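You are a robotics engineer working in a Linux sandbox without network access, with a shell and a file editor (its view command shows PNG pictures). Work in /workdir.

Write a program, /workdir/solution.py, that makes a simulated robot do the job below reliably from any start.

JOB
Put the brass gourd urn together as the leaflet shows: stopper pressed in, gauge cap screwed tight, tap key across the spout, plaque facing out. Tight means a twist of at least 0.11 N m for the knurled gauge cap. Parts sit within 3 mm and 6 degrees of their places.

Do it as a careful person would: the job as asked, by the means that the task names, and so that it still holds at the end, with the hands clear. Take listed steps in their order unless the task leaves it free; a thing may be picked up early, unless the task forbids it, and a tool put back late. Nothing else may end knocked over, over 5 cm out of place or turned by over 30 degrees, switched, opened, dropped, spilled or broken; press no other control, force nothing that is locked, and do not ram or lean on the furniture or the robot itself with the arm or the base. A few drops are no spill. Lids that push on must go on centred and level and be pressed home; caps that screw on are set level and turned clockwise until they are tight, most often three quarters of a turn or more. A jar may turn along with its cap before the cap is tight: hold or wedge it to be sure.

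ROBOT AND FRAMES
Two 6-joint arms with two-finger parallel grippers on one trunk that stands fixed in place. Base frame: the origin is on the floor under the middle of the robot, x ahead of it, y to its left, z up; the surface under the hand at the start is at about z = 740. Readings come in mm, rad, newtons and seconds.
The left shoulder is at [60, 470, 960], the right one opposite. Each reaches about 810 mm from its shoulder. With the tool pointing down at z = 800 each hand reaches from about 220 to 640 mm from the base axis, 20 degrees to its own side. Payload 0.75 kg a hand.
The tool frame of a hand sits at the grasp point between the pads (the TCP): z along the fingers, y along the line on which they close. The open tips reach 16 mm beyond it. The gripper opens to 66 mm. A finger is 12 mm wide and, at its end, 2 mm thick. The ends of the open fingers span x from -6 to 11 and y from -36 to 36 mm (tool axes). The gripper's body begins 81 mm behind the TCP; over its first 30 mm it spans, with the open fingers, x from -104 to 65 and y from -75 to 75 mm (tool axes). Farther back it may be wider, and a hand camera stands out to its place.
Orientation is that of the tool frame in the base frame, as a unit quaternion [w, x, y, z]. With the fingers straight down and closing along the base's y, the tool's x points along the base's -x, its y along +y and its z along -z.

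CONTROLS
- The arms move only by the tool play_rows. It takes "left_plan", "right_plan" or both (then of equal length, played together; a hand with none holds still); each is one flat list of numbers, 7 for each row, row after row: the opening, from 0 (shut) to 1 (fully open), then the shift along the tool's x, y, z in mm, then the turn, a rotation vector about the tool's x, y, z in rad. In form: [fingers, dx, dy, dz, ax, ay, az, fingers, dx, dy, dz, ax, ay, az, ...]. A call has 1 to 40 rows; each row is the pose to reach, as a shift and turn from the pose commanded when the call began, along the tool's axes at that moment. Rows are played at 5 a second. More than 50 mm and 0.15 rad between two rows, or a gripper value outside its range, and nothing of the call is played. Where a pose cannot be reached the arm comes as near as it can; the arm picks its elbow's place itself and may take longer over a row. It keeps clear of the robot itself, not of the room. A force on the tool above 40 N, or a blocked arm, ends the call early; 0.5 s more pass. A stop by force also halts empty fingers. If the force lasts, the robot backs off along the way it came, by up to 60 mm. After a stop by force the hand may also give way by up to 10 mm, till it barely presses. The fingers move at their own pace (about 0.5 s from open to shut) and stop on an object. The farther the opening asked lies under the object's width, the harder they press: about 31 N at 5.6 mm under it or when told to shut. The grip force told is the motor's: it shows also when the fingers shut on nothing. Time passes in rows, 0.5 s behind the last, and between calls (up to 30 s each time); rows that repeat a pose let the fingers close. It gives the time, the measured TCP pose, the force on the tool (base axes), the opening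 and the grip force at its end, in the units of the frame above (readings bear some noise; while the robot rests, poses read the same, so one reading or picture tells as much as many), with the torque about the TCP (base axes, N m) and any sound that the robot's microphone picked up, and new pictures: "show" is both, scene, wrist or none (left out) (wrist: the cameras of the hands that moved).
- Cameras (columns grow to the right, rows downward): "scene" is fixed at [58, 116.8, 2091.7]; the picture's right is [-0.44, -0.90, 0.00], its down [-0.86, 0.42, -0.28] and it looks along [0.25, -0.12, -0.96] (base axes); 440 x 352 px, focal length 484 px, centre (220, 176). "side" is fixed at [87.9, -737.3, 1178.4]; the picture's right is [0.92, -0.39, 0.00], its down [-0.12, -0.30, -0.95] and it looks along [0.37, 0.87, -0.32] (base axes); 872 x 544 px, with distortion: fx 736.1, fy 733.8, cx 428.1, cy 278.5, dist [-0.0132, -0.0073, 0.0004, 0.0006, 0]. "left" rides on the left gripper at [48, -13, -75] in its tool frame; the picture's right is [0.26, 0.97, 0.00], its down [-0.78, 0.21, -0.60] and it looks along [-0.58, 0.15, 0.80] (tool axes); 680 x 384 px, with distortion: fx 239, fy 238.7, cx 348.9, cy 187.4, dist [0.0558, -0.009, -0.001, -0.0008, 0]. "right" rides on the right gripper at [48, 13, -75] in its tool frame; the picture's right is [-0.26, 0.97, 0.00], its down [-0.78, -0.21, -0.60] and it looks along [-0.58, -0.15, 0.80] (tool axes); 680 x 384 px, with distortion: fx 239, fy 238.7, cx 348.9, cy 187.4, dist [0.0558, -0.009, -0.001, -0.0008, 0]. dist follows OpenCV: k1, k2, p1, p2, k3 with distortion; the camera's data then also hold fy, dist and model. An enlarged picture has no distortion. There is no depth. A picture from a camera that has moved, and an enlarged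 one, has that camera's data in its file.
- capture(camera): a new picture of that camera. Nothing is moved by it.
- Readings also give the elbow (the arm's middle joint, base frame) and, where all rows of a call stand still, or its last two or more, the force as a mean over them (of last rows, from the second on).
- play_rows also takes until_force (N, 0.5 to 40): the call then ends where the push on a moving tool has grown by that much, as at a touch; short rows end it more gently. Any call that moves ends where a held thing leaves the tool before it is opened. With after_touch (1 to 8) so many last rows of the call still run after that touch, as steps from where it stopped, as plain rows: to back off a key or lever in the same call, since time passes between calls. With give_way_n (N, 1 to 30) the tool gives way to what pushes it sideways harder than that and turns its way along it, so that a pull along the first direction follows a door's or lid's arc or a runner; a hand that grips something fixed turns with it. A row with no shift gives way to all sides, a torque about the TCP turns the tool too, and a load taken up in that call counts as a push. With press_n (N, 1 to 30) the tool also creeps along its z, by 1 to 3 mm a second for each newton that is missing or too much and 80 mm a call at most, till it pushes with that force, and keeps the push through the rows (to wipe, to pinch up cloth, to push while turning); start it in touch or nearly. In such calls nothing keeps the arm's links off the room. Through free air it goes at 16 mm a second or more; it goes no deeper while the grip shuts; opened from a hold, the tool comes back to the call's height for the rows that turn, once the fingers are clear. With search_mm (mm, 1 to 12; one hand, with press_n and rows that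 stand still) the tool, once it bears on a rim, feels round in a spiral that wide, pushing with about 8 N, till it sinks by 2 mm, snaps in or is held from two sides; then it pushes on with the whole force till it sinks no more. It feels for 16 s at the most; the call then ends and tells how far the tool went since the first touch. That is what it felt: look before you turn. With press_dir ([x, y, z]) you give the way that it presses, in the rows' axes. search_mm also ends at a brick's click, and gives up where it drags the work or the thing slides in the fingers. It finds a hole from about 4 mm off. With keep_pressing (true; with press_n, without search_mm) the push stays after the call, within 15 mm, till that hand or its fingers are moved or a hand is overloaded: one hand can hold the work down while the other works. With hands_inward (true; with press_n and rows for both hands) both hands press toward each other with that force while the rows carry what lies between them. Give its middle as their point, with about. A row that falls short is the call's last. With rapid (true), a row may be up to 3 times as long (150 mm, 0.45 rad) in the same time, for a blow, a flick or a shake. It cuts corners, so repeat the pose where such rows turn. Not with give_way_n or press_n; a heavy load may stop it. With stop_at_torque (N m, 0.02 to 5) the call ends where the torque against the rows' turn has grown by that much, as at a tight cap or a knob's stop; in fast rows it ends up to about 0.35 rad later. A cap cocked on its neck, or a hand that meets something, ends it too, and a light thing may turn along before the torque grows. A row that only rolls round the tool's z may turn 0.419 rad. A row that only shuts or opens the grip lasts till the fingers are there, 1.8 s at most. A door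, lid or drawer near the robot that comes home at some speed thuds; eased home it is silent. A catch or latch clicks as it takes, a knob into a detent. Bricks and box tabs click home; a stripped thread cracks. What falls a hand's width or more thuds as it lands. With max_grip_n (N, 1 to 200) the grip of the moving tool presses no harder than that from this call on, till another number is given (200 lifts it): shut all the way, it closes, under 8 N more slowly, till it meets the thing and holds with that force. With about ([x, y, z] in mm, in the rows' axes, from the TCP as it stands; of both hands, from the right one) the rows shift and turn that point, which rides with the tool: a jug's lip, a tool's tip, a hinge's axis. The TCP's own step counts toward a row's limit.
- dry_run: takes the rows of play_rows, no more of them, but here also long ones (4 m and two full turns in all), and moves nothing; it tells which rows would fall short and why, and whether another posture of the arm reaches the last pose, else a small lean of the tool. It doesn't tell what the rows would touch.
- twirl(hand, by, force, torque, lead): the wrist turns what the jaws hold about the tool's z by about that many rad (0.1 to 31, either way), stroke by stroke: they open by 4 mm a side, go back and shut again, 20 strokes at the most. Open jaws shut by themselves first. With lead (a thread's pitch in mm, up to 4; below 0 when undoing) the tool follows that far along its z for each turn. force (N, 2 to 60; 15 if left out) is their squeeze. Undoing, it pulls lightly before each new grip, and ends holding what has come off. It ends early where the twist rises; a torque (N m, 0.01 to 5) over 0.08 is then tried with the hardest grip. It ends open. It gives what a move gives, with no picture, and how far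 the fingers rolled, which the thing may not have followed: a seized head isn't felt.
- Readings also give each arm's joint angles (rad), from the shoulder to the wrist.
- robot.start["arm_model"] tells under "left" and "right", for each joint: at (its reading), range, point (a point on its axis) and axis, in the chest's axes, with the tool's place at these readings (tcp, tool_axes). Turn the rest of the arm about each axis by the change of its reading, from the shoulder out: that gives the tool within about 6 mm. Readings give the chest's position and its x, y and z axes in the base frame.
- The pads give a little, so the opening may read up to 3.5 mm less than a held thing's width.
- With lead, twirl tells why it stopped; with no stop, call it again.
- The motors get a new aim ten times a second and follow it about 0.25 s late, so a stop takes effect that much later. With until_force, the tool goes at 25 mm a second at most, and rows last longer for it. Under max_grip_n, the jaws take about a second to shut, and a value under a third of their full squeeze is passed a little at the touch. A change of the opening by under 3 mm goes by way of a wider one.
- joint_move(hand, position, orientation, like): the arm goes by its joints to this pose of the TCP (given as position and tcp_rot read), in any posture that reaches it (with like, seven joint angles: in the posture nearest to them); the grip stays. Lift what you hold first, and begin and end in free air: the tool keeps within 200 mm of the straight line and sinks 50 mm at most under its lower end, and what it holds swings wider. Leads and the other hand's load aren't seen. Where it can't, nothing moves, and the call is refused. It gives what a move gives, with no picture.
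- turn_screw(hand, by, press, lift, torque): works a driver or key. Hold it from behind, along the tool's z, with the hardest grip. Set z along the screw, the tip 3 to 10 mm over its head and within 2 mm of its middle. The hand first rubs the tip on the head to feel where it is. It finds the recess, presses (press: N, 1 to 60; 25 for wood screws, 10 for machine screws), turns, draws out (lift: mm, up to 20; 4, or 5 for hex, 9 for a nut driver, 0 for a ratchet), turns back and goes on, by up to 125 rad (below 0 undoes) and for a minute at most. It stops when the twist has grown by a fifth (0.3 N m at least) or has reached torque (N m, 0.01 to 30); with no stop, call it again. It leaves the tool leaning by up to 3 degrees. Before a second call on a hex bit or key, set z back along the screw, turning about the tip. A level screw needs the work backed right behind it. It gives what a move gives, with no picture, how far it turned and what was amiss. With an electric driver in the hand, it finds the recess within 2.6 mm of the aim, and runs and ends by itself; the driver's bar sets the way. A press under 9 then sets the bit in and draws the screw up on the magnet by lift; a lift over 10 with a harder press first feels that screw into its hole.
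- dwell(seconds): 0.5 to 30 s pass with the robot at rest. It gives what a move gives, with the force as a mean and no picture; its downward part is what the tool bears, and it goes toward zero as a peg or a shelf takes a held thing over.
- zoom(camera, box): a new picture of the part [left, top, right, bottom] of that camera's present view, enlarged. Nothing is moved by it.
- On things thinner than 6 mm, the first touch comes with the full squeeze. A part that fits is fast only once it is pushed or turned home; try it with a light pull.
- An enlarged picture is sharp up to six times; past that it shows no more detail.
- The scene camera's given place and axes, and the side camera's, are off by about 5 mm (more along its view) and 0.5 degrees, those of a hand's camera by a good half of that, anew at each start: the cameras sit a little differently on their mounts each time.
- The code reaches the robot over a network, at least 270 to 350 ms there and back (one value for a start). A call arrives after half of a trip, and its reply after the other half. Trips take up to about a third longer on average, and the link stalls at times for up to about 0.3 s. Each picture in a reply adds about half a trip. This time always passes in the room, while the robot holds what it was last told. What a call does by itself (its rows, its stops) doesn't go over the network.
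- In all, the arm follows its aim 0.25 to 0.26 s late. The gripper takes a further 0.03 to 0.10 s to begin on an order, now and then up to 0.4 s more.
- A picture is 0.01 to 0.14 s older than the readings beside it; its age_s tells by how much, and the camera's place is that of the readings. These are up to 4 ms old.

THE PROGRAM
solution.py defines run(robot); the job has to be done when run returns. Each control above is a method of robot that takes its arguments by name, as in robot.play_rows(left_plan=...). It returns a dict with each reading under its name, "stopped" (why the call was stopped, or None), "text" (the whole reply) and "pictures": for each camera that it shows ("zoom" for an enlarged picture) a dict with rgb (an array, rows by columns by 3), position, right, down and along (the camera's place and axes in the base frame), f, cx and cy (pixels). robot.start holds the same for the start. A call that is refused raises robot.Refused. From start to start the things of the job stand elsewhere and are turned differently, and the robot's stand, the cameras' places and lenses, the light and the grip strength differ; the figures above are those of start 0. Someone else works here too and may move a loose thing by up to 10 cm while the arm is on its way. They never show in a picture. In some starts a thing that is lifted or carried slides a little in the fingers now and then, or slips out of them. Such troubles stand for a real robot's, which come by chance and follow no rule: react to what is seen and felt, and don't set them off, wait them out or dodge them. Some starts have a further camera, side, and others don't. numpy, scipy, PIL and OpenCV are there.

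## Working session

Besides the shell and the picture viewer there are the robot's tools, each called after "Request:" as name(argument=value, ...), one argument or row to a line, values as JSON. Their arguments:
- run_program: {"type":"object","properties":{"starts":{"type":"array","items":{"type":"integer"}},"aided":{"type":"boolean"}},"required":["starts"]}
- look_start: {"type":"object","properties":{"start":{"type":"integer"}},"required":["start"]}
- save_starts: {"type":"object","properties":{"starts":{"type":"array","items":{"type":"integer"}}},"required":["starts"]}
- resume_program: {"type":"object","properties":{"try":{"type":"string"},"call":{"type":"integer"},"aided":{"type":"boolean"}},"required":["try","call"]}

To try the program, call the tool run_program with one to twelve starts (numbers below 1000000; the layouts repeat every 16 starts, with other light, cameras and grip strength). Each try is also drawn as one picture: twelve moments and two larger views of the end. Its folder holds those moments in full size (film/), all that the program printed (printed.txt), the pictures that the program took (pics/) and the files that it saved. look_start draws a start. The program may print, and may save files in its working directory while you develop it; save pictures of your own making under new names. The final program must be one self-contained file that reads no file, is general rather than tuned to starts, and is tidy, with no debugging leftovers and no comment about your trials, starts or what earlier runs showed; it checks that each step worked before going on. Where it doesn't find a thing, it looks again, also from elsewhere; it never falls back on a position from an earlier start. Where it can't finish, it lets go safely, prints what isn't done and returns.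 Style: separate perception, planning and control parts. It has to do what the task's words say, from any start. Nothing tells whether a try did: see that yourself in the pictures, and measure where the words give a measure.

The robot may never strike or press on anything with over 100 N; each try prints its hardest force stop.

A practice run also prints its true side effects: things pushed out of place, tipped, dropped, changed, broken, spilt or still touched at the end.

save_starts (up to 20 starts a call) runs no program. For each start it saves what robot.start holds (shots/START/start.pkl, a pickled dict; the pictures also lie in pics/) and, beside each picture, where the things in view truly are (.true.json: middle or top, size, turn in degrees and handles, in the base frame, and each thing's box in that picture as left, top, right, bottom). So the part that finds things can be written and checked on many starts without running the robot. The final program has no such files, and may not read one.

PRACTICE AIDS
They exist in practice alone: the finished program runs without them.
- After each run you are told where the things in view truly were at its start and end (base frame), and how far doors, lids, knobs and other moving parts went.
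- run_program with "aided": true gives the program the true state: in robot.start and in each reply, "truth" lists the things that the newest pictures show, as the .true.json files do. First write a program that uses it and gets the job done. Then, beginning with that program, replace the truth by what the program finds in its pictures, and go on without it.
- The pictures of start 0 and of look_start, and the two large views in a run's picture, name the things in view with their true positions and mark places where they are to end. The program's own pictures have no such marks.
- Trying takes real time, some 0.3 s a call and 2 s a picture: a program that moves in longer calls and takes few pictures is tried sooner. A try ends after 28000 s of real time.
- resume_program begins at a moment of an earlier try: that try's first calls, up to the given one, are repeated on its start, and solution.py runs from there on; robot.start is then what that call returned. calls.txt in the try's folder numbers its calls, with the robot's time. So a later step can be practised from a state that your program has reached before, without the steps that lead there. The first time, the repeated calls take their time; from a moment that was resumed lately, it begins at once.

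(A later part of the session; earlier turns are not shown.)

```bash
cd /workdir && cat src/g_planning.py
```

```text
# ======================================================================
# Planning: holds, strokes and routes that the arms reach and that touch nothing
# ======================================================================

TILTS = np.array([28, 32, 23, 38, 16, 45, 8, 53, 0, 62]) * DEG
PLATFORM_X, PLATFORM_Z = 170.0, 838.0
GOOD_ENOUGH = 0.55


def rest_pose(hand):
    """Out of the way and of the scene camera's sight, with the hand's camera facing the work."""
    return tool_pose((285, 430 * hand.side, 1030), -62 * DEG * hand.side, 34 * DEG)


def ease(q):
    """From 1 down to 0 as the joints near their limits, the straight wrist or the stretched elbow."""
    if q is None:
        return 0.0
    return min(np.min((q - LOW_LIMIT) / (0.3, 0.3, 0.75, 0.3, 0.3, 0.3)), np.min((HIGH_LIMIT - q) / 0.25), 1)


def ways_in(part, grip):
    return [spin(bearing - grip.bearings[0]) @ pose(rot_x(lean_)) for lean_ in part.leans for bearing in grip.bearings]


def loose(part):
    """The part as one that is only to be stood on the table."""
    return replace(part, mouths=(Mouth(25),), leans=(0.0,))


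class Body:
    """A gripper, and what it holds, as points in the tool's axes; each point needs some room round it."""

    def __init__(self, hand, opening, held=None):
        pieces = hand.pieces(opening) + [(FINGERTIPS[side], shift(0, side * opening / 2, 0)) for side in (1, -1)]
        if held:
            pieces.append((held.shape, held.local))
        self.points = np.vstack([apply(T, shape.cloud) for shape, T in pieces])
        self.padding = 0.025 * np.linalg.norm(self.points - PAD, axis=1)


class Room:
    """What a hand has to keep clear of, with the things at the given poses."""

    def __init__(self, eyes, hand, poses, without=()):
        self.bodies = [(SHAPES[name], T, 0) for name, T in poses.items() if name not in without]
        for other in eyes.hands.values():
            if other is not hand:
                T = rest_pose(other)
                self.bodies += [(shape, T @ place, 15) for shape, place in other.pieces()]
        self.centres = np.array([apply(T, shape.centre) for shape, T, _ in self.bodies])
        self.radii = np.array([shape.radius + extra for shape, _, extra in self.bodies])
        self.clutter = cKDTree(eyes.clutter[:, :2]) if len(eyes.clutter) else None

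    def clearance(self, body, T, cap):
        """How far the body, with the tool at T, stays from everything; `cap` at the most."""
        points = apply(T, body.points)
        low, high, reach = points.min(0), points.max(0), cap + 6
        gaps = np.minimum(points[:, 2] - TABLE_Z, np.maximum(points[:, 0] - PLATFORM_X, points[:, 2] - PLATFORM_Z))
        apart = np.linalg.norm(self.centres - np.clip(self.centres, low, high), axis=1) - self.radii
        for number in np.flatnonzero(apart < reach):
            shape, place, extra = self.bodies[number]
            gaps = np.minimum(gaps, shape.distance(apply(inverse(place), points), reach + extra) - extra)
        above = points[:, 2] - TABLE_Z - 20
        near = above < reach
        if self.clutter and near.any():
            beside = self.clutter.query(points[near, :2], distance_upper_bound=reach + 5)[0] - 5
            gaps[near] = np.minimum(gaps[near], np.maximum(beside, above[near]))
        return min((gaps - body.padding).min(), cap)


@dataclass(frozen=True)
class Hold:
    quality: float
    hand: Hand = None
    grip: Grip = None
    grasp: np.ndarray = None    # the tool in the part's axes
    turn: float = 0.0           # for a stroke: how far the hand swings round the part's axis


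class Planner:
    def __init__(self, eyes):
        self.eyes = eyes
        self.whim, self.chance = 0.0, np.random.default_rng(0)      # after setbacks, choices are varied

    def poses(self):
        return {thing.name: thing.pose for thing in self.eyes.known()}

    # ---------------------------------------------------------------- holds

    @staticmethod
    def reach(hand, T, rise):
        """How easily the arm goes straight up and down between T and `rise` above it."""
        low = hand.kinematics.solve(T)
        high = None if low is None else hand.kinematics.solve(raised(T, rise))
        if high is None or np.abs(high - low).max() > 0.012 * rise + 0.3:
            return 0.0
        return min(ease(low), ease(high) + 0.15, ease(hand.kinematics.solve(raised(T, rise / 2))))

    @staticmethod
    def leeway(room, body, T, rise):
        """How freely the gripper goes straight up and down there, from 1 down to 0."""
        least = 1.0
        for height in (0, 8, 20, 35, 55, 80, 110):
            if height < rise and least > 0:
                least = min(least, room.clearance(body, raised(T, height), 5) / 5)
        return least

    def best_of(self, hand, room, body, tools, rise, floor):
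        """The quality and number of the best of the tool poses, if it beats `floor`. The first wins a tie."""
        reach = np.array([self.reach(hand, T, rise) for T in tools]) - 1e-6 * np.arange(len(tools))
        reach *= 1 - self.whim * self.chance.random(len(tools))
        best = floor, None
        for number in np.argsort(-reach):
            if reach[number] <= best[0]:
                break
            worth = min(reach[number], 0.1 * reach[number] + 0.9 * self.leeway(room, body, tools[number], rise))
            best = max(best, (worth, number), key=lambda entry: entry[0])
        return best

    def transfer(self, part, source, target, before, after, flips=(False,)):
        """The best hold for taking the part from `source`, among the things `before`, to `target`."""
        best, rise = Hold(0.1), part.mouths[0].height + 12
        for hand in self.eyes.hands.values():
            rooms = [Room(self.eyes, hand, poses, [part.name]) for poses in (before, after)]
            for grip in part.grips:
                body = Body(hand, grip.opening)
                for tilt, flipped in itertools.product(TILTS, flips):
                    merit = 1 - abs(tilt - 28 * DEG) * 0.5 - 0.2 * flipped - self.whim * self.chance.random()
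                    if merit <= best.quality:
                        continue
                    grasps = [tool_pose((0, 0, grip.height), bearing, tilt, flipped) for bearing in grip.bearings]
                    floor = best.quality / merit
                    tools = [target @ way @ grasps[0] for way in ways_in(part, grip)]
                    put, way = self.best_of(hand, rooms[1], body, tools, rise, floor)
                    if way is not None:
                        take, way = self.best_of(hand, rooms[0], body, [source @ G for G in grasps], 40, floor)
                    if way is not None:
                        best = Hold(merit * min(put, take), hand, grip, grasps[way])
        return best if best.hand else Hold(0.0)

    def way_in(self, hand, part, grip, target):
        """The pose, relative to `target`, in which the held part is best put there."""
        ways, held = ways_in(part, grip), inverse(self.eyes.things[part.name].local)
        room, tools = Room(self.eyes, hand, self.poses(), [part.name]), [target @ way @ held for way in ways]
        best = self.best_of(hand, room, Body(hand, grip.opening), tools, part.mouths[0].height + 12, 0.03)[1]
        return None if best is None else ways[best]

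    def stroke(self, name, grip, poses, wanted, hands=None):
        """The hold with which a hand turns the thing farthest, up to the angle `wanted`."""
        best, step = Hold(0.0), np.sign(wanted) * 10 * DEG
        bearings = np.arange(36) * step - heading(poses[name])
        for hand in hands or self.eyes.hands.values():
            room, body = Room(self.eyes, hand, poses, [name]), Body(hand, grip.opening)
            for tilt in TILTS[[0, 3, 4, 5]]:
                grasps = [tool_pose((0, 0, grip.height), bearing, tilt) for bearing in bearings]
                worth = np.array([self.reach(hand, poses[name] @ G, 25) for G in grasps])
                for k in np.flatnonzero(worth > 0.35):
                    worth[k] = min(worth[k], self.leeway(room, body, poses[name] @ grasps[k], 25))
                for first, count in itertools.product(range(36), range(1, int(np.ceil(wanted / step)) + 1)):
                    least, turn = np.roll(worth, -first)[:count + 1].min(), min(count * abs(step), abs(wanted))
                    if least > 0.35 and turn * (1 + 0.3 * least) > best.quality:
                        best = Hold(turn * (1 + 0.3 * least), hand, grip, grasps[first], np.sign(wanted) * turn)
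        return best

    # ---------------------------------------------------------------- the urn's turn, and free places

    def workability(self, urn, floor):
        """How well the parts round the urn's belly can be fitted if it stands so."""
        now, least = self.poses(), 1.0
        poses = {**now, "urn": urn}
        for part in PARTS.values():
            seat = urn @ part.seat
            if part.seat[:2, 3].any() and least > floor:
                direct = self.transfer(part, now[part.name], seat, {**poses, "urn": now["urn"]}, poses).quality
                relayed = 0.8 * self.transfer(part, seat, seat, poses, poses).quality if direct < GOOD_ENOUGH else 0
                least = min(least, max(direct, relayed))
            poses[part.name] = seat
        if least > floor:
            least = min(least, abs(self.stroke("cap", PARTS["cap"].grips[0], poses, -90 * DEG).turn) / (80 * DEG))
        return least

    def in_the_way(self, turn):
        """The things that the urn would sweep against in turning so far."""
        poses, urn = self.poses(), SHAPES["urn"]
        steps = [inverse(poses["urn"] @ spin(angle)) for angle in np.linspace(0, turn, int(abs(turn) / 0.08) + 2)[1:]]
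        return [name for name, T in poses.items() if name != "urn" and self.eyes.things[name].parent.parent is None
                and min(urn.distance(apply(back @ T, SHAPES[name].cloud), 10).min() for back in steps) < 7]

    def urn_turn(self):
        """The angle by which the urn has to be turned on the spot; 0 if all can be reached as it stands."""
        urn = self.eyes.things["urn"].pose
        best, best_turn = self.workability(urn, 0), 0.0
        facing = wrap(-np.pi / 2 - heading(urn))       # this turn brings the tap toward the robot
        for extra in np.array([0, 12, -12, 24, -24, 40, -40, 60, -60, 80]) * DEG:
            if best >= GOOD_ENOUGH:
                break
            worth = self.workability(urn @ spin(facing + extra), best + 0.08)
            if worth > best + 0.08:
                best, best_turn = worth, wrap(facing + extra)
        if best_turn == 0:
            return 0.0
        ways = best_turn, best_turn - np.sign(best_turn) * 2 * np.pi
        return min(ways, key=lambda turn: abs(turn) + sum(3 if name in PARTS else 30 for name in self.in_the_way(turn)))

    def free_spots(self, name, keep_off=0.0):
        """Upright poses on the table with room all round, the roomiest first."""
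        poses, places = self.poses(), table_grid(25, (280, 560, -200, 260))
        room = np.linalg.norm(places - poses["urn"][:3, 3], axis=1) - keep_off
        for other, T in poses.items():
            if other != name:
                room = np.minimum(room, cKDTree(apply(T, SHAPES[other].cloud)[:, :2]).query(places[:, :2])[0])
        if len(self.eyes.clutter):
            room = np.minimum(room, cKDTree(self.eyes.clutter[:, :2]).query(places[:, :2])[0])
        room -= SHAPES[name].high[:2].max() + 12
        return [pose(None, places[k]) for k in distinct_best(np.sqrt(np.maximum(room, 0)), places, 45, 12)]

    def detour(self, part, before, after, keep_off=0.0):
        """For a part that cannot go straight to its seat: a hold for now, and the spot to stand it on."""
        now, best = self.poses(), (0.0, Hold(0.0), None)
        seat, bare = after["urn"] @ part.seat, loose(part)
        for spot in self.free_spots(part.name, keep_off):
            for T in [spot] if SHAPES[part.name].round else [spot @ spin(k * np.pi / 4) for k in range(8)]:
                later = self.transfer(part, T, seat, before, after).quality
                first = self.transfer(bare, now[part.name], T, now, now) if later > best[0] else Hold(0.0)
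                best = max(best, (min(later, first.quality), first, T), key=lambda entry: entry[0])
                if best[0] > 0.7:
                    return best
        return best

    # ---------------------------------------------------------------- routes

    def vantage(self, hand, point, bearing, tilt, distance):
        """A free pose from which the hand's camera sees the point clear of the fingers, or None."""
        room, body = Room(self.eyes, hand, self.poses()), Body(hand, hand.opening, hand.held)
        for extra in (0, 40, 80, 120):
            T = tool_pose((0, 0, 0), bearing, tilt)
            camera = T @ hand.camera.local
            T = shift(*point - apply(camera, (distance + extra) * unit((-0.08, -0.33, 1)))) @ T
            if ease(hand.kinematics.solve(T)) > 0.3 and room.clearance(body, T, 30) >= 30:
                return T
        return None

    def is_clear(self, hand):
        """Whether the hand, with what it holds, is well away from everything."""
        room = Room(self.eyes, hand, self.poses(), [hand.held.name] if hand.held else ())
        return room.clearance(Body(hand, hand.opening, hand.held), hand.pose, 10) >= 10

    def route(self, hand, goal):
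        """Joint stations from where the hand is to the pose `goal`, or None."""
        room = Room(self.eyes, hand, self.poses(), [hand.held.name] if hand.held else ())
        body, ends = Body(hand, hand.opening, hand.held), (hand.pose, goal)
        floors = [min(room.clearance(body, T, 20), 20) - 1.5 for T in ends]
        last = hand.joints_for(goal, slack=0.12)
        if last is None:
            return None

        def clear(q, to, margin):
            moved = np.linalg.norm(apply(hand.pose_at(to), body.points[::40]) - apply(hand.pose_at(q), body.points[::40]),
                                   axis=1).max()
            for part in np.linspace(0, 1, int(moved / 14) + 2)[1:]:
                T = hand.pose_at(q + part * (to - q))
                needed = min(margin, *(floor + 0.12 * np.linalg.norm((T - end)[:3, 3]) for floor, end in zip(floors, ends)))
                if room.clearance(body, T, margin) < needed:
                    return False
            return True

        def ladder(T, q, margin):
            """Ways up and back from one end of the route."""
            back = unit(np.append((hand.kinematics.shoulder - T[:3, 3])[:2], 0))
            ways = [[q]]
            for lift, away in ((30, 0), (30, 0), (40, 0), (40, 0), (40, 20), (40, 20), (40, 20), (40, 20)):
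                for draw in (away, 40):
                    above = shift(*(lift * UP + draw * back)) @ T
                    step = hand.joints_for(above, slack=0.05)
                    if step is not None and np.abs(step - ways[-1][-1]).max() < 1 and clear(ways[-1][-1], step, margin):
                        T = above
                        ways.append(ways[-1] + [step])
                        break
                else:
                    break
            return ways

        resting = hand.kinematics.solve(rest_pose(hand))
        high = hand.kinematics.solve(raised(rest_pose(hand), 130))
        for margin in (20, 9):
            if clear(hand.q, last, margin):
                return [last]
            ups, downs = ladder(hand.pose, hand.q, margin), ladder(goal, last, margin)
            pairs = sorted(itertools.product(ups, downs), key=lambda pair: len(pair[0]) + len(pair[1]))
            for up, down in pairs[1:]:
                if clear(up[-1], down[-1], margin):
                    return up[1:] + down[::-1]
            for via in (resting, high):
                up, down = ([way for way in ways if clear(way[-1], via, margin)][:1] for ways in (ups, downs))
                if up and down:
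                    return up[0][1:] + [via] + down[0][::-1]
        return None
```

```bash
cd /workdir && cat src/h_control.py src/i_handling.py
```

```text
# ======================================================================
# Control: bringing a soft arm with joint friction to an exact pose
# ======================================================================


class Stopped(Exception):
    """The robot ended a move early."""


def quaternion(T):
    turn = rot_vector(T[:3, :3])
    angle = np.linalg.norm(turn)
    return [float(np.cos(angle / 2)), *map(float, np.sin(angle / 2) * unit(turn))]


class Arm:
    """Each joint rests anywhere within a friction band about its sagged aim. The band's middle
    and half-width are learned from every move, and the aims are set ahead by them."""

    SAG = np.array([0, 3.0, 2.5, 35, 15, 60]) * 1e-3        # rad per N m
    BAND = np.array([4.8, 12, 9, 2.5, 3, 4.7]) * 1e-3       # rad
    SCATTER = np.array([1.2, 1.8, 4, 1.8, 3, 2]) * 1e-3     # rad, of the place where a joint comes to rest
    STIFFNESS = np.array([43, 265, 227, 10.4, 37, 10.4])    # N m per rad

    def __init__(self, robot, hand):
        self.robot, self.hand, self.kinematics = robot, hand, hand.kinematics
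        self.aim = self.kinematics.tool(hand.q)
        self.jaw_aim = 1.0
        self.friction = np.column_stack([np.zeros(6), self.BAND])
        self.friction_cov = np.array([np.diag([4e-3, band / 4]) ** 2 for band in self.BAND])
        self.reply, self.heard = robot.start, ""

    def take(self, reply):
        self.reply = reply
        self.heard += reply.get("heard", "")
        self.hand.read(read_joints(reply, self.hand.name, self.kinematics))
        self.hand.opening = reply[self.hand.name + "_width"]

    def offset(self, q):
        return self.SAG * self.kinematics.weight_torques(q, self.hand.load) + self.friction[:, 0]

    def play(self, aims, **options):
        for first in range(0, len(aims), 40):
            batch, back = aims[first:first + 40], inverse(self.aim)
            plan = [float(x) for T in batch for x in (self.jaw_aim, *to_six(back @ T))]
            self.take(self.robot.play_rows(**{self.hand.name + "_plan": plan}, **options))
            self.aim = batch[-1]
            if self.reply["stopped"]:
                self.aim = self.kinematics.tool(self.hand.q - self.offset(self.hand.q))
                raise Stopped(self.reply["stopped"])

    def drive(self, aims, touching=False, **options):
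        """Plays the aims, with rows put in where a step is too long, and learns from a move in free air."""
        before, rows = self.hand.q, []
        for A, B in zip([self.aim] + aims, aims):
            step = to_six(inverse(A) @ B)
            count = int(max(np.linalg.norm(step[:3]) / 45, np.linalg.norm(step[3:]) / 0.14)) + 1
            rows += [between(A, B, k / count) for k in range(1, count)] + [B]
        self.play(rows, **options)
        if not touching:
            self.learn(before)

    def learn(self, before):
        q, aimed = self.hand.q, self.kinematics.solve(self.aim, slack=0.3)
        if aimed is None:
            return
        lag, moved = q - aimed - self.offset(q), q - before
        self.friction_cov[:, 0, 0] += (3e-4 + 1.5e-3 * min(np.abs(moved).max() / 0.2, 1)) ** 2
        for j, (cov, state) in enumerate(zip(self.friction_cov, self.friction)):
            dragged = abs(lag[j]) > state[1]
            if dragged or 0.002 < abs(moved[j]) < 0.1:
                way = -np.sign(lag[j]) if dragged else np.sign(moved[j])
                row = np.array([1, -way])
                gain = cov @ row / (row @ cov @ row + self.SCATTER[j] ** 2)
                state += gain * (lag[j] + way * state[1])
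                cov -= np.outer(gain, row @ cov)
        self.friction[:, 0] = np.clip(self.friction[:, 0], -0.016, 0.016)
        self.friction[:, 1] = np.clip(self.friction[:, 1], 0.5 * self.BAND, 1.5 * self.BAND)

    def reset_aim(self):
        """Makes the robot's own aim and the one kept here agree again. In free air only."""
        try:
            self.take(self.robot.joint_move(hand=self.hand.name, position=[float(x) for x in self.aim[:3, 3]],
                                            orientation=quaternion(self.aim)))
        except self.robot.Refused:
            pass

    def travel(self, stations, pace=1.0, **options):
        """Goes through the joint readings `stations`, straight in joint space."""
        path = [self.hand.q]
        for goal in stations:
            start, steps = path[-1], np.linspace(0, 1, 6)
            poses = [self.kinematics.tool(start + (goal - start) * s) for s in steps]
            moves = np.array([to_six(inverse(A) @ B) for A, B in zip(poses, poses[1:])])
            size = 5 * max(np.linalg.norm(moves[:, :3], axis=1).max() / 38,
                           np.linalg.norm(moves[:, 3:], axis=1).max() / 0.12, np.abs(goal - start).max() / 0.8)
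            count = int(size / pace) + 1
            path += [start + (goal - start) * k / count for k in range(1, count + 1)]
        path.insert(-1, 0.25 * path[-2] + 0.75 * path[-1])
        aims, pull = [], np.zeros(6)
        for before, q in zip(path, path[1:]):
            pull = np.clip(pull + 3 * (q - before), -self.friction[:, 1], self.friction[:, 1])
            aims.append(self.kinematics.tool(q - self.offset(q) + pull))
        self.drive(aims + aims[-1:], **options)

    def slide(self, point, goal, step=5.0, **options):
        """Shifts the tool without a turn, so that `point` (tool's axes) goes straight to `goal`."""
        q, aim, band = self.hand.q, self.aim, self.friction[:, 1]
        start, aims = apply(self.hand.pose, point), []
        count = int(np.linalg.norm(goal - start) / step) + 2
        for k in range(1, count + 1):
            aimed = self.kinematics.solve(aim, slack=0.3)
            if aimed is None:
                break
            twists, here = self.kinematics.twists(q), apply(self.hand.pose_at(q), point)
            speeds = twists[:3] + np.cross(twists[3:].T, here).T
            per_shift = np.linalg.inv(self.kinematics.twists(aimed))[:, :3]
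            lag, wanted, move = aimed + self.offset(q) - q, start + (goal - start) * k / count - here, np.zeros(3)
            for _ in range(200):
                pull = lag + per_shift @ move
                change = pull - np.clip(pull, -band, band)
                miss = wanted - speeds @ change
                if miss @ miss < 0.15 ** 2:
                    break
                move += 0.6 * miss
            q, aim = q + change, shift(*move) @ aim
            aims.append(aim)
        if aims:
            self.drive(aims, **options)

    def settle(self, point, goal, within=0.7, tries=7):
        """Slides until the point is at the goal, less exactly in height; gives what is left of the way."""
        miss = goal - apply(self.hand.pose, point)
        for attempt in range(tries):
            slack = 1 + 0.1 * attempt
            if np.linalg.norm(miss[:2]) < within * slack and abs(miss[2]) < 1.5 * slack:
                break
            self.slide(point, goal - 0.4 * np.clip(miss[2], -2.5, 2.5) * UP)
            miss = goal - apply(self.hand.pose, point)
        return miss

    def bear(self, point, force, rows=6):
        """Goes over to bearing with the force (N) at `point` on what the tool touches."""
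        q = self.hand.q
        torques = self.kinematics.twists(q).T @ np.append(force, np.cross(apply(self.hand.pose, point), force)) / 1000
        ahead = torques / self.STIFFNESS
        aim = self.kinematics.tool(q - self.offset(q) + ahead + np.clip(ahead, -self.friction[:, 1], self.friction[:, 1]))
        self.drive([between(self.aim, aim, min(k / rows, 1)) for k in range(1, rows + 2)], touching=True)

    def twist(self):
        """The torque (N m) about the upright with which a gripped thing resists a clockwise turn."""
        along = self.hand.pose[:3, 2]
        return np.dot(self.reply[self.hand.name + "_moment"], along) / along[2]

    def jaws(self, opening, force=200):
        self.jaw_aim = float(np.clip(opening / FULL_OPENING, 0, 1))
        self.play([self.aim] * 3, max_grip_n=force)
        return self.hand.opening
# ======================================================================
# Control II: picking, setting down and turning, each checked by eye
# ======================================================================

CAP_GRIP_FORCE = 28


class Setback(Exception):
    """A step did not work out; the job goes on from a new look at the things."""


class Handling:
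    def __init__(self, robot):
        self.eyes = Eyes(robot)
        self.planner, self.things, self.urn = Planner(self.eyes), self.eyes.things, self.eyes.things["urn"]
        self.arms = {hand: Arm(robot, hand) for hand in self.eyes.hands.values()}

    def other(self, hand):
        return next(other for other in self.arms if other is not hand)

    def seat(self, part):
        return self.urn.pose @ part.seat

    def height_of(self, part):
        """How far the part is above its seat."""
        return (inverse(self.seat(part)) @ self.things[part.name].pose)[2, 3]

    # ---------------------------------------------------------------- moving about

    def go(self, hand, T):
        """Takes the tool to T through free air, with the other arm out of the way."""
        self.rest(self.other(hand))
        self.follow(hand, T)

    def follow(self, hand, T):
        stations = self.planner.route(hand, T)
        if stations is None:
            raise Setback(f"the {hand.name} hand has no free way")
        self.arms[hand].travel(stations, pace=0.7 if hand.held else 1.0)

    def rest(self, hand):
        if np.linalg.norm((hand.pose - rest_pose(hand))[:3, 3]) > 35:
            self.follow(hand, rest_pose(hand))
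            self.arms[hand].reset_aim()

    def align(self, hand, T, point, within=0.7, turned=1.3 * DEG):
        """Brings the tool to the nearby pose T, exactly for `point` (tool's axes). Tells how far off it was."""
        arm, goal = self.arms[hand], apply(T, point)
        way = np.linalg.norm((goal - apply(hand.pose, point)) * (1, 1, 0.5))
        if np.linalg.norm(to_six(inverse(T) @ hand.pose)[3:]) > turned:
            stay = max(apply(hand.pose, point)[2] - goal[2], 2)
            q = hand.joints_for(raised(T, stay), slack=0.15)
            if q is None:
                raise Setback(f"the {hand.name} hand does not reach")
            arm.travel([q], pace=0.4)
            way += 3
        arm.settle(point, goal, within)
        return way

    def lift(self, hand, height):
        self.arms[hand].slide(PAD, apply(hand.pose, PAD) + height * UP, step=6)

    def see(self, hand, *things, about=None, twice=False):
        """Measures the things with the hand's camera, and with the other hand's where that fails or
        `twice` asks for it. The first has to show; the others may be hidden."""
        points = things[0].cloud() if about is None else np.vstack([things[0].cloud(), about])
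        seen = self.eyes.look(hand, things, points)
        for watcher, zoom in ((self.other(hand), points), (hand, None)):
            if seen[0] and False not in seen and (watcher is hand or not (twice or None in seen)):
                break
            again = self.eyes.look(watcher, things, zoom)
            seen = [first or (first if second is None else second) for first, second in zip(seen, again)]
        for thing, shows in zip(things, seen):
            if shows is False or (shows is None and thing is things[0]):
                thing.doubted = True
                raise Setback(f"the {thing.name} is not where it should be")

    # ---------------------------------------------------------------- gripping

    def reach_for(self, thing, hold):
        """Puts the open fingers round the thing."""
        hand, arm = hold.hand, self.arms[hold.hand]
        clear = thing.cloud()[:, 2].max() - apply(thing.pose @ hold.grasp, PAD)[2] + 17
        if abs(hand.opening - hold.grip.opening) > 2:
            arm.jaws(hold.grip.opening)
        self.go(hand, raised(thing.pose @ hold.grasp, clear + 14))
        spare = (hold.grip.opening - hold.grip.width) / 2
        for attempt in range(4):
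            self.see(hand, thing, twice=attempt == 0)
            if self.align(hand, raised(thing.pose @ hold.grasp, clear), PAD, within=min(spare / 4, 1.5)) < 4:
                break
        arm.slide(PAD, apply(thing.pose @ hold.grasp, PAD), touching=True)
        self.close_in(thing, hold)

    def close_in(self, thing, hold, *others):
        """Centres the open fingers, which are already round the thing."""
        self.see(hold.hand, thing, *others)
        miss = self.arms[hold.hand].settle(PAD, apply(thing.pose @ hold.grasp, PAD) + 0.5 * UP, within=1.0, tries=5)
        if np.linalg.norm(miss) > 4.5:
            raise Setback(f"the fingers do not get round the {thing.name}")

    def pinch(self, thing, hold, force=200):
        width = self.arms[hold.hand].jaws(0, force)
        if not hold.grip.width - 6 < width < hold.grip.width + 3:
            self.arms[hold.hand].jaws(hold.grip.opening)
            thing.doubted = True
            raise Setback(f"the fingers missed the {thing.name}")

    def pick(self, part, hold):
        thing, hand = self.things[part.name], hold.hand
        out = self.way_out(part)
        self.reach_for(thing, hold)
        self.pinch(thing, hold)
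        self.eyes.gripped(thing, hand, hold.grip)
        self.lift(hand, out + 18)
        hand.strain()
        self.see(hand, thing, twice=True)

    def way_out(self, part):
        """How far the part has to rise to be free of what it stands in."""
        parent = self.things[part.name].parent
        return max(part.mouths[0].height - self.height_of(part), 0) if parent is self.urn else 18 * isinstance(parent, Thing)

    def release(self, hand, in_urn=False):
        thing = hand.held
        self.arms[hand].jaws(hand.grip.opening)
        self.eyes.released(hand, in_urn)
        self.withdraw(hand, thing)

    def withdraw(self, hand, thing):
        """Takes the open fingers up off the thing, and looks how it stands."""
        self.lift(hand, thing.cloud()[:, 2].max() - apply(hand.pose, PAD)[2] + 20)
        self.see(hand, thing, *[self.urn] * (thing.parent is self.urn), twice=True)

    # ---------------------------------------------------------------- setting down

    def watch(self, hand, place, guides, twice=False):
        self.see(hand, hand.held, *guides, about=place[:3, 3] + 30 * np.vstack([np.eye(3), -np.eye(3)]), twice=twice)

    def hover(self, hand, aim, guides=()):
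        """Brings the held thing's foot exactly to the pose that `aim` gives after each look."""
        thing = hand.held
        for _ in range(5):
            self.watch(hand, aim(), guides, twice=bool(guides))
            if self.align(hand, aim() @ inverse(thing.local), thing.local[:3, 3]) < 2.5:
                return

    def lower(self, hand, aim, height, guides=(), led=False, beyond=0.0):
        """Lowers the held thing to `height` above the pose that `aim` gives. Tells how much higher it stays."""
        thing, arm = hand.held, self.arms[hand]
        steered = np.array([0, 0, hand.grip.height if led else 0])
        while True:
            above = thing.pose[2, 3] - aim()[2, 3] - height
            stage = above - 24 if above > 36 else 6 if above > 12 else -beyond
            point, goal = apply(thing.local, steered), aim()[:3, 3] + steered + (height + stage) * UP
            start = apply(hand.pose, point)
            for z in np.linspace(start[2], goal[2], int(abs(start[2] - goal[2]) / 9) + 2)[1:]:
                arm.slide(point, np.append(goal[:2], z), step=4, touching=True)
            hand.strain(0.7)
            self.watch(hand, aim(), guides)
            left = thing.pose[2, 3] - aim()[2, 3] - height
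            if stage <= 0 or left > stage + 4:
                return left

    def insert(self, hand, part):
        """Guides the held part through its mouths down to its seat."""
        thing = hand.held
        way = self.planner.way_in(hand, part, hand.grip, self.seat(part))
        if way is None:
            raise Setback(f"the {part.name} cannot be put in as it is held")

        def aim_for(mouth, aside=np.zeros(3)):
            T, guide = shift(*aside) @ self.seat(part) @ way, self.things[mouth.guide]
            if guide is not self.urn:
                T[:2, 3] += (apply(guide.pose, (0, 0, guide.shape.high[2])) - self.seat(part)[:3, 3])[:2]
            return T

        self.go(hand, raised(aim_for(part.mouths[0]), part.mouths[0].height + 22) @ inverse(thing.local))
        for mouth, following in itertools.zip_longest(part.mouths, part.mouths[1:]):
            guides = [self.things[mouth.guide]]
            for attempt in range(5):
                aim = partial(aim_for, mouth, 1.6 * (attempt > 1) * rot_z(2.1 * attempt)[0])
                self.hover(hand, lambda: raised(aim(), mouth.height + 4), guides)
                inside = max(mouth.height - 5, part.proud)
                through = self.lower(hand, aim, inside, guides, beyond=1.5) < min(mouth.height - inside - 1.5, 3)
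                if through and following:
                    through = self.lower(hand, aim, following.height + 6, guides, mouth.snug) < 4
                elif through:
                    through = self.lower(hand, aim, part.proud, guides, mouth.snug, beyond=2.5) < 1.8
                if through:
                    break
                self.lift(hand, max(aim()[2, 3] + mouth.height + 6 - thing.pose[2, 3], 3))
                hand.strain()
            else:
                raise Setback(f"the {part.name} does not go in")

    def press(self, hand):
        """Pushes the held stopper down, harder and harder; tells whether it snapped in."""
        arm, foot = self.arms[hand], hand.held.local[:3, 3]
        for force in (6, 11, 17, 24):
            if "snap" not in arm.heard:
                arm.bear(foot, -force * UP)
        arm.bear(foot, -1.0 * UP)
        hand.strain()
        return "snap" in arm.heard

    def set_aside(self, hand, spot):
        """Stands the held part on the table."""
        thing = hand.held
        way = self.planner.way_in(hand, loose(PARTS[thing.name]), hand.grip, spot)
        if way is None:
            raise Setback(f"the {thing.name} cannot be set down as it is held")
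        self.go(hand, raised(spot @ way, 20) @ inverse(thing.local))
        self.hover(hand, lambda: raised(spot @ way, 10))
        self.lower(hand, lambda: spot @ way, 0, beyond=3)
        self.release(hand)

    # ---------------------------------------------------------------- turning

    def swing(self, hand, T, axis, start, end, pace=0.6):
        """Takes the tool through the poses T turned from angle to angle about the upright through `axis`."""
        angles = np.linspace(start, end, int(abs(end - start) / (6 * DEG)) + 2)[1:]
        stations = [hand.joints_for(shift(*axis) @ spin(angle) @ shift(*-axis) @ T, slack=0.15) for angle in angles]
        stations = list(itertools.takewhile(lambda q: q is not None, stations))
        if stations:
            self.arms[hand].travel(stations, pace, touching=True)

    def turn_urn(self, angle):
        """One stroke of turning the urn on the spot, by its neck."""
        hold = self.planner.stroke("urn", NECK_GRIP, self.planner.poses(), angle)
        if hold.hand is None:
            raise Setback("no hand can turn the urn")
        self.reach_for(self.urn, hold)
        self.pinch(self.urn, hold)
        self.eyes.gripped(self.urn, hold.hand, hold.grip)
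        self.swing(hold.hand, hold.hand.pose, self.urn.pose[:3, 3], 0, hold.turn)
        self.release(hold.hand)

    def wring(self, hold, limit):
        """One clockwise stroke on the cap, cut short where the twist stays over the limit. Gives the twists."""
        hand, arm, twists = hold.hand, self.arms[hold.hand], []
        T, axis = raised(hand.pose, -1.0), self.things["cap"].pose[:3, 3]
        angles = np.linspace(0, hold.turn, int(abs(hold.turn) / (20 * DEG if limit < np.inf else 35 * DEG)) + 2)
        for start, end in zip(angles, angles[1:]):
            self.swing(hand, T, axis, start, end)
            twists.append(arm.twist())
            if min(twists[-3:]) > limit and len(twists) >= 3:
                break
        return twists, end

    def screw_cap(self):
        """Turns the cap, stroke by stroke, until it is down on its collar and the twist has risen."""
        part, cap = PARTS["cap"], self.things["cap"]
        hold = self.planner.stroke("cap", part.grips[0], self.planner.poses(), -120 * DEG)
        if hold.hand is None:
            raise Setback("no hand can turn the cap")
        hand, free, signs, turned = hold.hand, [], 0, 0.0
        self.reach_for(cap, hold)
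        while True:
            height, before = self.height_of(part), heading(self.urn.pose)
            limit = (np.median(free) if free else 0.12) + 0.14 if height < 1.2 else np.inf
            self.pinch(cap, hold, CAP_GRIP_FORCE)
            twists, angle = self.wring(hold, limit)
            self.arms[hand].jaws(hold.grip.opening)
            self.eyes.jostled(hand, 3 if height < 1.2 else 1)
            self.see(hand, cap, self.urn, twice=height < 1.2)
            dragged, turned = wrap(before - heading(self.urn.pose)) > 2.5 * DEG, turned - angle
            if self.height_of(part) < 0.8:
                signs += 2 * (min(twists[-3:]) > limit or dragged) + 1
            elif height >= 1.2:
                free += twists
            if signs >= 6 or self.height_of(part) > part.proud + 1.5 - 0.12 * turned:
                break
            self.swing(hand, cap.pose @ hold.grasp, cap.pose[:3, 3], angle, 0, pace=1.0)
            self.close_in(cap, hold)
        self.withdraw(hand, cap)
        return signs >= 6
```

```bash
cd /workdir && cat src/j_job.py dev/rig.py dev/t_run.py dev/t_res.py res.sh lg.sh m.py build.py
```

```text
# ======================================================================
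# The job: what to do next, from what is seen
# ======================================================================

MOST_SETBACKS = 30


class Job(Handling):
    def __init__(self, robot):
        super().__init__(robot)
        self.robot, self.setbacks, self.shaken = robot, 0, False
        self.started = self.calibrated = False
        self.turn_left = None               # how far the urn still has to be turned
        self.made_fast = set()              # parts pressed or screwed home
        self.tries = dict.fromkeys(PARTS, 0)

    # ---------------------------------------------------------------- taking stock

    def begin(self):
        for hand, arm in self.arms.items():
            up = hand.kinematics.solve(raised(hand.pose, max(1060 - hand.pose[2, 3], 0)), slack=0.1)
            arm.travel([q for q in (up, hand.kinematics.solve(rest_pose(hand))) if q is not None])
            arm.reset_aim()
        self.started = True

    def survey(self):
        """Looks at all things from above, and searches for those that are not where they were."""
        for hand in self.arms:
            self.rest(hand)
        view = self.eyes.from_above()
        for name in LOOKS:
            thing = self.things[name]
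            if thing in self.eyes.known() and not isinstance(thing.parent, Hand):
                shows = self.eyes.check(view, thing)
                if thing.parent is self.eyes.table or (thing.doubted and thing.parent is not self.urn):
                    thing.known = bool(shows) or (shows is None and not thing.doubted)
            thing.doubted = False
        for name in LOOKS:
            if not self.things[name].known and not self.eyes.find(view, name):
                self.search(name)
        self.eyes.note_clutter(view)

    def search(self, name):
        raise Setback(f"the {name} is not to be seen")

    def calibrate(self):
        """Shows each hand's camera the table from some sides, which tells how its arm and it are really set."""
        for hand in self.arms:
            self.eyes.look(hand)
            middle = self.urn.pose[:3, 3] + 70 * UP
            for turn, tilt in ((-25, 42), (25, 18)):
                toward = middle - hand.kinematics.shoulder
                T = self.planner.vantage(hand, middle, np.arctan2(toward[1], toward[0]) + turn * DEG, tilt * DEG, 330)
                if T is not None:
                    self.go(hand, T)
                    self.eyes.look(hand)
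        self.calibrated = True

    def read_plaque(self):
        """Looks at a face of the plaque until it is clear which side bears the text."""
        plaque = self.things["plaque"]
        normal = heading(plaque.pose) + np.pi / 2
        for aside, tilt, hand, face in itertools.product((35, -35, 55, -55, 0), (25, 10, 40), self.arms, (0, np.pi)):
            if self.eyes.lettering >= 1:
                return
            T = self.planner.vantage(hand, apply(plaque.pose, (0, 0, 24)), normal + face + aside * DEG, tilt * DEG, 170)
            if T is not None:
                self.go(hand, T)
                self.see(hand, plaque)

    def regain(self):
        """After a setback: frees the hands, and finds out what they still hold."""
        for hand, arm in self.arms.items():
            thing = hand.held
            if thing and (thing is self.urn or arm.jaws(0) < hand.grip.width - 7):
                arm.jaws(hand.grip.opening)
                self.eyes.lost(hand)
            elif not thing and arm.jaw_aim == 0:
                arm.jaws(hand.opening + 16)
            hand.strain()
        for hand in self.arms:
            for _ in range(7):
                if self.planner.is_clear(hand):
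                    break
                self.lift(hand, 25)
        self.shaken = False
        self.survey()

    def seated(self, part):
        """Whether the part stands in its seat, if not yet pressed or screwed home."""
        thing = self.things[part.name]
        if thing.parent is not self.urn:
            return False
        off = inverse(part.seat) @ thing.local
        middle = apply(off, thing.shape.centre) - thing.shape.centre
        turn = 0 if thing.shape.round else wrap(heading(off), np.pi if part.name == "key" else 2 * np.pi)
        return (np.linalg.norm(middle[:2]) < 2.4 and middle[2] < part.proud + 2 and np.hypot(lean(off), turn) < 4.8 * DEG)

    def fitted(self, part):
        return self.seated(part) and (not part.proud or part.name in self.made_fast)

    # ---------------------------------------------------------------- steps

    def face_urn(self):
        """A step toward turning the urn so that the hands reach all round its belly."""
        poses = self.planner.poses()
        for name in self.planner.in_the_way(self.turn_left):
            if name in PARTS:
                after = {**poses, "urn": poses["urn"] @ spin(self.turn_left)}
                _, hold, spot = self.planner.detour(PARTS[name], after, after, keep_off=140)
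                if hold.hand:
                    self.pick(PARTS[name], hold)
                    return self.set_aside(hold.hand, spot)
        try:
            self.turn_urn(self.turn_left)
        finally:
            self.turn_left -= wrap(heading(self.urn.pose) - heading(poses["urn"]))

    def fetch(self, part):
        """Takes the part up so that it can be fitted, or stands it where that will be possible."""
        if part.name == "plaque":
            self.read_plaque()
        poses = self.planner.poses()
        hold = self.planner.transfer(part, poses[part.name], self.seat(part), poses, poses)
        if hold.quality < 0.35 and self.tries[part.name] < 6:
            quality, first, spot = self.planner.detour(part, poses, poses)
            if quality > hold.quality + 0.1:
                self.pick(part, first)
                return self.set_aside(first.hand, spot)
        if hold.hand is None:
            raise Setback(f"no hand can fit the {part.name}")
        self.pick(part, hold)

    def fit(self, hand, part):
        self.arms[hand].heard = ""
        self.insert(hand, part)
        if part.name == "stopper" and self.press(hand):
            self.made_fast.add(part.name)
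        self.release(hand, in_urn=True)

    def put_down(self, hand):
        """Stands what the hand holds on the table."""
        part = PARTS[hand.held.name]
        for spot in self.planner.free_spots(part.name):
            for turn in [0] if hand.held.shape.round else np.arange(8) * np.pi / 4:
                if self.planner.way_in(hand, loose(part), hand.grip, spot @ spin(turn)) is not None:
                    return self.set_aside(hand, spot @ spin(turn))
        raise Setback(f"there is no place for the {part.name}")

    def next_part(self):
        return next((part for part in PARTS.values() if not self.fitted(part)), None)

    def advance(self):
        """Does the next step; False when there is none left."""
        part, holder = self.next_part(), next((hand for hand in self.arms if hand.held), None)
        if not self.started:
            self.begin()
        elif self.shaken:
            self.regain()
        elif not all(thing.known for thing in self.things.values()):
            self.survey()
        elif not self.calibrated:
            self.calibrate()
        elif self.turn_left is None:
            self.turn_left = self.planner.urn_turn()
        elif holder and (abs(self.turn_left) > 6 * DEG or holder.held.name != part.name
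                         or self.planner.way_in(holder, part, holder.grip, self.seat(part)) is None):
            self.put_down(holder)
        elif holder:
            self.fit(holder, part)
        elif abs(self.turn_left) > 6 * DEG:
            self.face_urn()
        elif part is None:
            return False
        elif part.name == "cap" and self.seated(part):
            if self.screw_cap():
                self.made_fast.add(part.name)
            else:
                raise Setback("the cap does not come tight")
        else:
            self.tries[part.name] += 1
            if self.tries[part.name] > 8:
                return False
            self.fetch(part)
        return True

    def work(self):
        while self.setbacks < MOST_SETBACKS:
            try:
                if not self.advance():
                    break
            except (Setback, Stopped, self.robot.Refused) as trouble:
                print("Setback:", trouble)
                self.setbacks, self.shaken = self.setbacks + 1, True
                self.planner.whim = 0.25
        for hand in self.arms:
            self.rest(hand)
        left = [part.name for part in PARTS.values() if not self.fitted(part)]
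        print("Not done: " + ", ".join(left) if left else "The urn is put together.")


def run(robot):
    Job(robot).work()
# dev wrapper: logging, overlays, checkpoints, recording for replay
import sys; sys.path.insert(0,'/workdir/dev')
import sol
from sol import *
import dv, pickle, os, time, json, traceback, functools
np.set_printoptions(suppress=True,precision=1,linewidth=220)
OUT=open('log.txt','w',buffering=1) if '/runs/' in os.getcwd() else sys.stdout
class S: active=None; calls=0; depth=0; job=None; truth={}; t=0; views=0; ops=[]; inside=0; record=True; overlays=True; fresh={}
def log(*a): print(f'{S.calls:4d} '+' '*S.depth+' '.join(' '.join(map(str,a)).split()).replace('[ ','[').replace(' ]',']'),file=OUT)
class Rec:
    def __init__(s,r): s._r=r; s.start=r.start; s.Refused=r.Refused
    def __getattr__(s,n):
        if n.startswith('_'): raise AttributeError(n)
        def f(**k):
            S.calls+=1; r=getattr(s._r,n)(**k); S.t=r.get('t',S.t)
            if r.get('truth'):
                S.fresh={t['name'].split()[-1]:t for t in r['truth'] if 'gift' not in t['name']}; S.truth.update(S.fresh)
            if n in('zoom','capture'):
                (key,p),=r['pictures'].items(); f=os.path.abspath(f'p{S.calls:04d}.png'); cv2.imwrite(f,p['rgb'],[cv2.IMWRITE_PNG_COMPRESSION,1])
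                S.ops.append(('pic',S.calls,key,f,{a:b for a,b in p.items() if a!='rgb'},S.fresh if r.get('truth') else {}))
            if r.get('stopped'): log('STOPPED',r['stopped'])
            extra={k:v for k,v in r.items() if any(w in k for w in ('sound','short','heard'))}
            if extra: log('EXTRA',extra)
            return r
        return f
    def __getstate__(s): return dict(start={k:v for k,v in s.start.items()})
    def __setstate__(s,d): s.__dict__.update(d)
def six(T): v=to_six(T); return f'{v[:3]}{v[3:]/DEG}'
def flush():
    by={}
    for v,n,m in dv.LOG: by.setdefault(id(v),(v,[]))[1].append((n,m))
    for v,ms in by.values() if S.overlays else ():
        cv2.imwrite(f'{S.overlays if isinstance(S.overlays,str) else "."}/v{S.calls:04d}.jpg',dv.draw(v,ms)[...,::-1])
    txt=' '.join(f'{n}{m.support:.2f}'.replace('0.','.')+'!'*m.moved if m else f'{n}-' for _,n,m in dv.LOG); dv.LOG.clear(); return txt
def wrapm(cls,name,after=None,quiet=False):
    f=getattr(cls,name)
    @functools.wraps(f)
    def g(self,*a,**k):
        if not quiet: log(name,*[getattr(x,'name',None) or (f'{x.hand.name} q{x.quality:.2f} tilt{np.arccos(-x.grasp[2,2])/DEG:.0f} turn{x.turn/DEG:.0f}' if isinstance(x,Hold) and x.hand else f'{x:.2f}' if isinstance(x,float) else '') for x in a]); S.depth+=1
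        try: r=f(self,*a,**k)
        except Exception as e:
            if not quiet and not getattr(e,'told',0): log('!!',repr(e)); e.told=1
            raise
        finally: S.depth-=not quiet
        if after: after(self,r,*a,**k)
        return r
    setattr(cls,name,g)
def enc(x):
    if isinstance(x,Thing): return ('T',x.name)
    if isinstance(x,Hand): return ('H',x.name)
    if isinstance(x,View): return ('V',)
    if isinstance(x,(list,tuple)) and (not x or isinstance(x[0],Thing)): return ('L',[t.name for t in x])
    return ('X',x)
def record(cls,name):
    raw=cls.__dict__[name]; static=isinstance(raw,staticmethod); f=getattr(cls,name)
    def g(self,*a,**k):
        if not S.inside and S.record: S.ops.append(('op',S.calls,name,enc(self) if cls is Hand else None,[enc(x) for x in a],{n:enc(x) for n,x in k.items()}))
        S.inside+=1
        try: return f(*a,**k) if static else f(self,*a,**k)
        finally: S.inside-=1
    setattr(cls,name,g)
def true_centre(t):
    c=np.array(t['centre'],float)
    return c-rot_z(t['yaw']*DEG)@(6.5,-28.5,74) if t['name'].endswith('urn') else c
def error(E,t):
    """estimate minus truth, relative to the urn where near it"""
    if t.name not in S.fresh or 'urn' not in S.truth or t.name not in PARTS: return None
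    c=apply(t.pose,(0,0,t.shape.high[2]/2)); u=E.things['urn'].pose[:3,3]
    return (c-u)-(true_centre(S.fresh[t.name])-true_centre(S.truth['urn'])) if np.linalg.norm((c-u)[:2])<125 else None
def rel(E,t):
    p=PARTS.get(t.name)
    if not p: return ''
    D=inverse(E.things['urn'].pose@p.seat)@t.pose; s=''
    if np.linalg.norm(D[:2,3])<25: s=f' seat{D[:3,3]}{np.round(to_six(D)[3:]/DEG if not t.shape.round else (D[:2,2]/DEG)).astype(int)}'
    if isinstance(t.parent,Hand): s+=f' in{np.round(apply(t.local,(0,0,t.parent.grip.height))-PAD).astype(int)} t{np.arctan2(-t.local[0,2],-t.local[2,2])/DEG:.0f}/{t.local[1,2]/DEG:.0f}'
    e=error(E,t)
    return s+('' if e is None else f' e{e}')
def after_look(E,r,hand,wanted=(),points=None):
    b=getattr(S,'before',None); d=to_six(inverse(b)@hand.pose)
    log('look' if not wanted or hand is S.active else 'OTHER',flush(),f'dH{np.linalg.norm(d[:3]):.1f}',rel(E,wanted[0]) if wanted else '')
def after_pic(E,r,hand,*a,**k): S.before=hand.pose.copy()
for n in('look','gripped','released','lost','jostled','from_above','check','find','note_clutter'): record(Eyes,n)
record(Hand,'strain')
wrapm(Arm,'take',lambda A,r,*a: S.ops.append(('take',S.calls,A.hand.name,A.hand.q.copy(),A.hand.opening)),True)
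wrapm(Eyes,'look',after_look,True); wrapm(Eyes,'from_hand',after_pic,True)
wrapm(Eyes,'find',lambda E,r,v,n,*a,**k: log('find',n,r,E.things[n].pose[:3,3],' '.join(f'{m.support:.2f}' for _,_,m in dv.LOG[-5:] if m)) if not r or S.calls>40 else None,True)
wrapm(Eyes,'note_clutter',lambda *a: log('above',flush()) if S.calls>40 else flush(),True)
wrapm(Thing,'turn_round',lambda *a: log('plaque turned round'),True)
wrapm(Arm,'settle',lambda A,r,*a,**k: log('settle',r) if np.linalg.norm(r[:2])>1.2 or abs(r[2])>2.4 else None,True)
for n in ('pick','pinch','insert','release','set_aside','turn_urn','press','screw_cap','regain','survey','fetch','put_down','search','read_plaque','calibrate'):
    if hasattr(Job,n) and n!='pinch': wrapm(Job,n)
_see=Job.see
def see(self,hand,*a,**k): S.active=hand; return _see(self,hand,*a,**k)
Job.see=see
wrapm(Job,'lower',lambda J,r,*a,**k: log(f'lowered {r:.1f}'),True)
wrapm(Job,'wring',lambda J,r,h,l: log(f'wring {np.round(np.array(r[0])*100).astype(int)} lim{l:.2f} {r[1]/DEG:.0f}'),True)
wrapm(Job,'pinch',lambda J,r,t,h,*a: log('pinched',t.name,h.hand.opening) if abs(h.hand.opening-h.grip.width)>2.5 else None,True)
wrapm(Planner,'urn_turn',lambda P,r: log(f'urn_turn {r/DEG:.0f}'),True)
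_adv=Job.advance
def advance(self):
    pickle.dump((self,S.calls,S.ops,S.truth),open(f'state_{S.calls}.pkl','wb'))
    if S.calls>=S.stop or self.setbacks>=S.patience or S.until(self): log('dev stop'); raise KeyboardInterrupt
    try: return _adv(self)
    except Exception as e:
        if not getattr(e,'told',0): log('!!',repr(e))
        raise
Job.advance=advance
def load(robot,path):
    job,S.calls,S.ops,S.truth=pickle.load(open(path,'rb')); r=job.eyes.robot; r._r=robot; r.Refused=robot.Refused
    for t in job.things.values(): t.shape=SHAPES[t.name]
    return job
def main(robot,state=None,stop=99999,patience=5,until=lambda job: False,before=None):
    job=load(robot,state) if state else Job(Rec(robot)); t=time.time(); S.stop,S.patience,S.until=stop,job.setbacks+patience,until
    if before: before(job)
    try: job.work()
    except KeyboardInterrupt: pass
    except Exception: traceback.print_exc(file=OUT); print(traceback.format_exc()[-120:])
    pickle.dump((job.eyes.robot.start,S.ops),open('ops.pkl','wb'))
    log('end',f'sim {S.t} real {time.time()-t:.0f} setbacks {job.setbacks} left',[p.name for p in PARTS.values() if not job.fitted(p)]); return job
import sys; sys.path.insert(0,'/workdir/dev')
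import rig
def run(robot): rig.main(robot)
import sys; sys.path.insert(0,'/workdir/dev')
import rig
def run(robot): rig.main(robot,'/workdir/runs/023_start5/state_208.pkl',None)
#!/bin/bash
# res.sh RUN_START CALL [python kwargs]: make solution.py resume from that checkpoint
d=/workdir/runs/$(printf %03d $((10#${1%_*})))_start${1#*_}
ls $d/state_$2.pkl >/dev/null || ls $d | grep state | tr '\n' ' '
cat > /workdir/dev/t_res.py <<F
import sys; sys.path.insert(0,'/workdir/dev')
import rig
def run(robot): rig.main(robot,'$d/state_$2.pkl',$3)
F
cd /workdir; python build.py t_res; basename $d
#!/bin/bash
# lg.sh RUN_START from to : compact log;  lg.sh RUN_START : outline only
f=/workdir/runs/$(printf %03d $((10#${1%_*})))_start${1#*_}/log.txt
if [ -z "$2" ]; then grep -v -E "^ *[0-9]+ +(look|OTHER|lowered|release|insert|fetch|calibrate|wring|settle|read_plaque|press)" $f | sed -E 's/ +/ /g; s/^ //; s/ turn0//; s/pick //; s/Setback//' | cut -c1-${W:-140} | paste -s -d'|'
else awk -v a=$2 -v b=${3:-99999} '$1+0>=a && $1+0<=b' $f | sed -E 's/ +/ /g; s/^ //' | cut -c1-${W:-150}; fi
# montage: python m.py cols RUN_START call...   or   python m.py cols files...
import sys,cv2,glob,numpy as np
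cols=int(sys.argv[1]); a=sys.argv[2:]
if '/' not in a[0]:
    r,s=a[0].split('_'); a=[f'/workdir/runs/{int(r):03d}_start{s}/v{int(x):04d}.jpg' for x in a[1:]]
ims=[]; W=680 if cols<3 else 500
for f in a:
    i=cv2.imread(f)
    if i is None: print('missing',f); continue
    i=cv2.resize(i,(W,int(i.shape[0]*W/i.shape[1])),interpolation=cv2.INTER_AREA); cv2.putText(i,f.split('/')[-1],(4,14),0,.5,(0,255,255),1); ims.append(i)
h=max(i.shape[0] for i in ims); ims=[np.pad(i,((0,h-i.shape[0]),(0,0),(0,0))) for i in ims]
while len(ims)%cols: ims.append(0*ims[0])
cv2.imwrite('/tmp/m.png',np.vstack([np.hstack(ims[k:k+cols]) for k in range(0,len(ims),cols)]))
import glob,sys
src='\n\n'.join(open(f).read().rstrip()+'\n' for f in sorted(glob.glob('/workdir/src/[a-z]_*.py')))
open('/workdir/dev/sol.py','w').write(src)
if len(sys.argv)>1:
    open('/workdir/solution.py','w').write(src if sys.argv[1]=='final' else open(f'/workdir/dev/{sys.argv[1]}.py').read())
```

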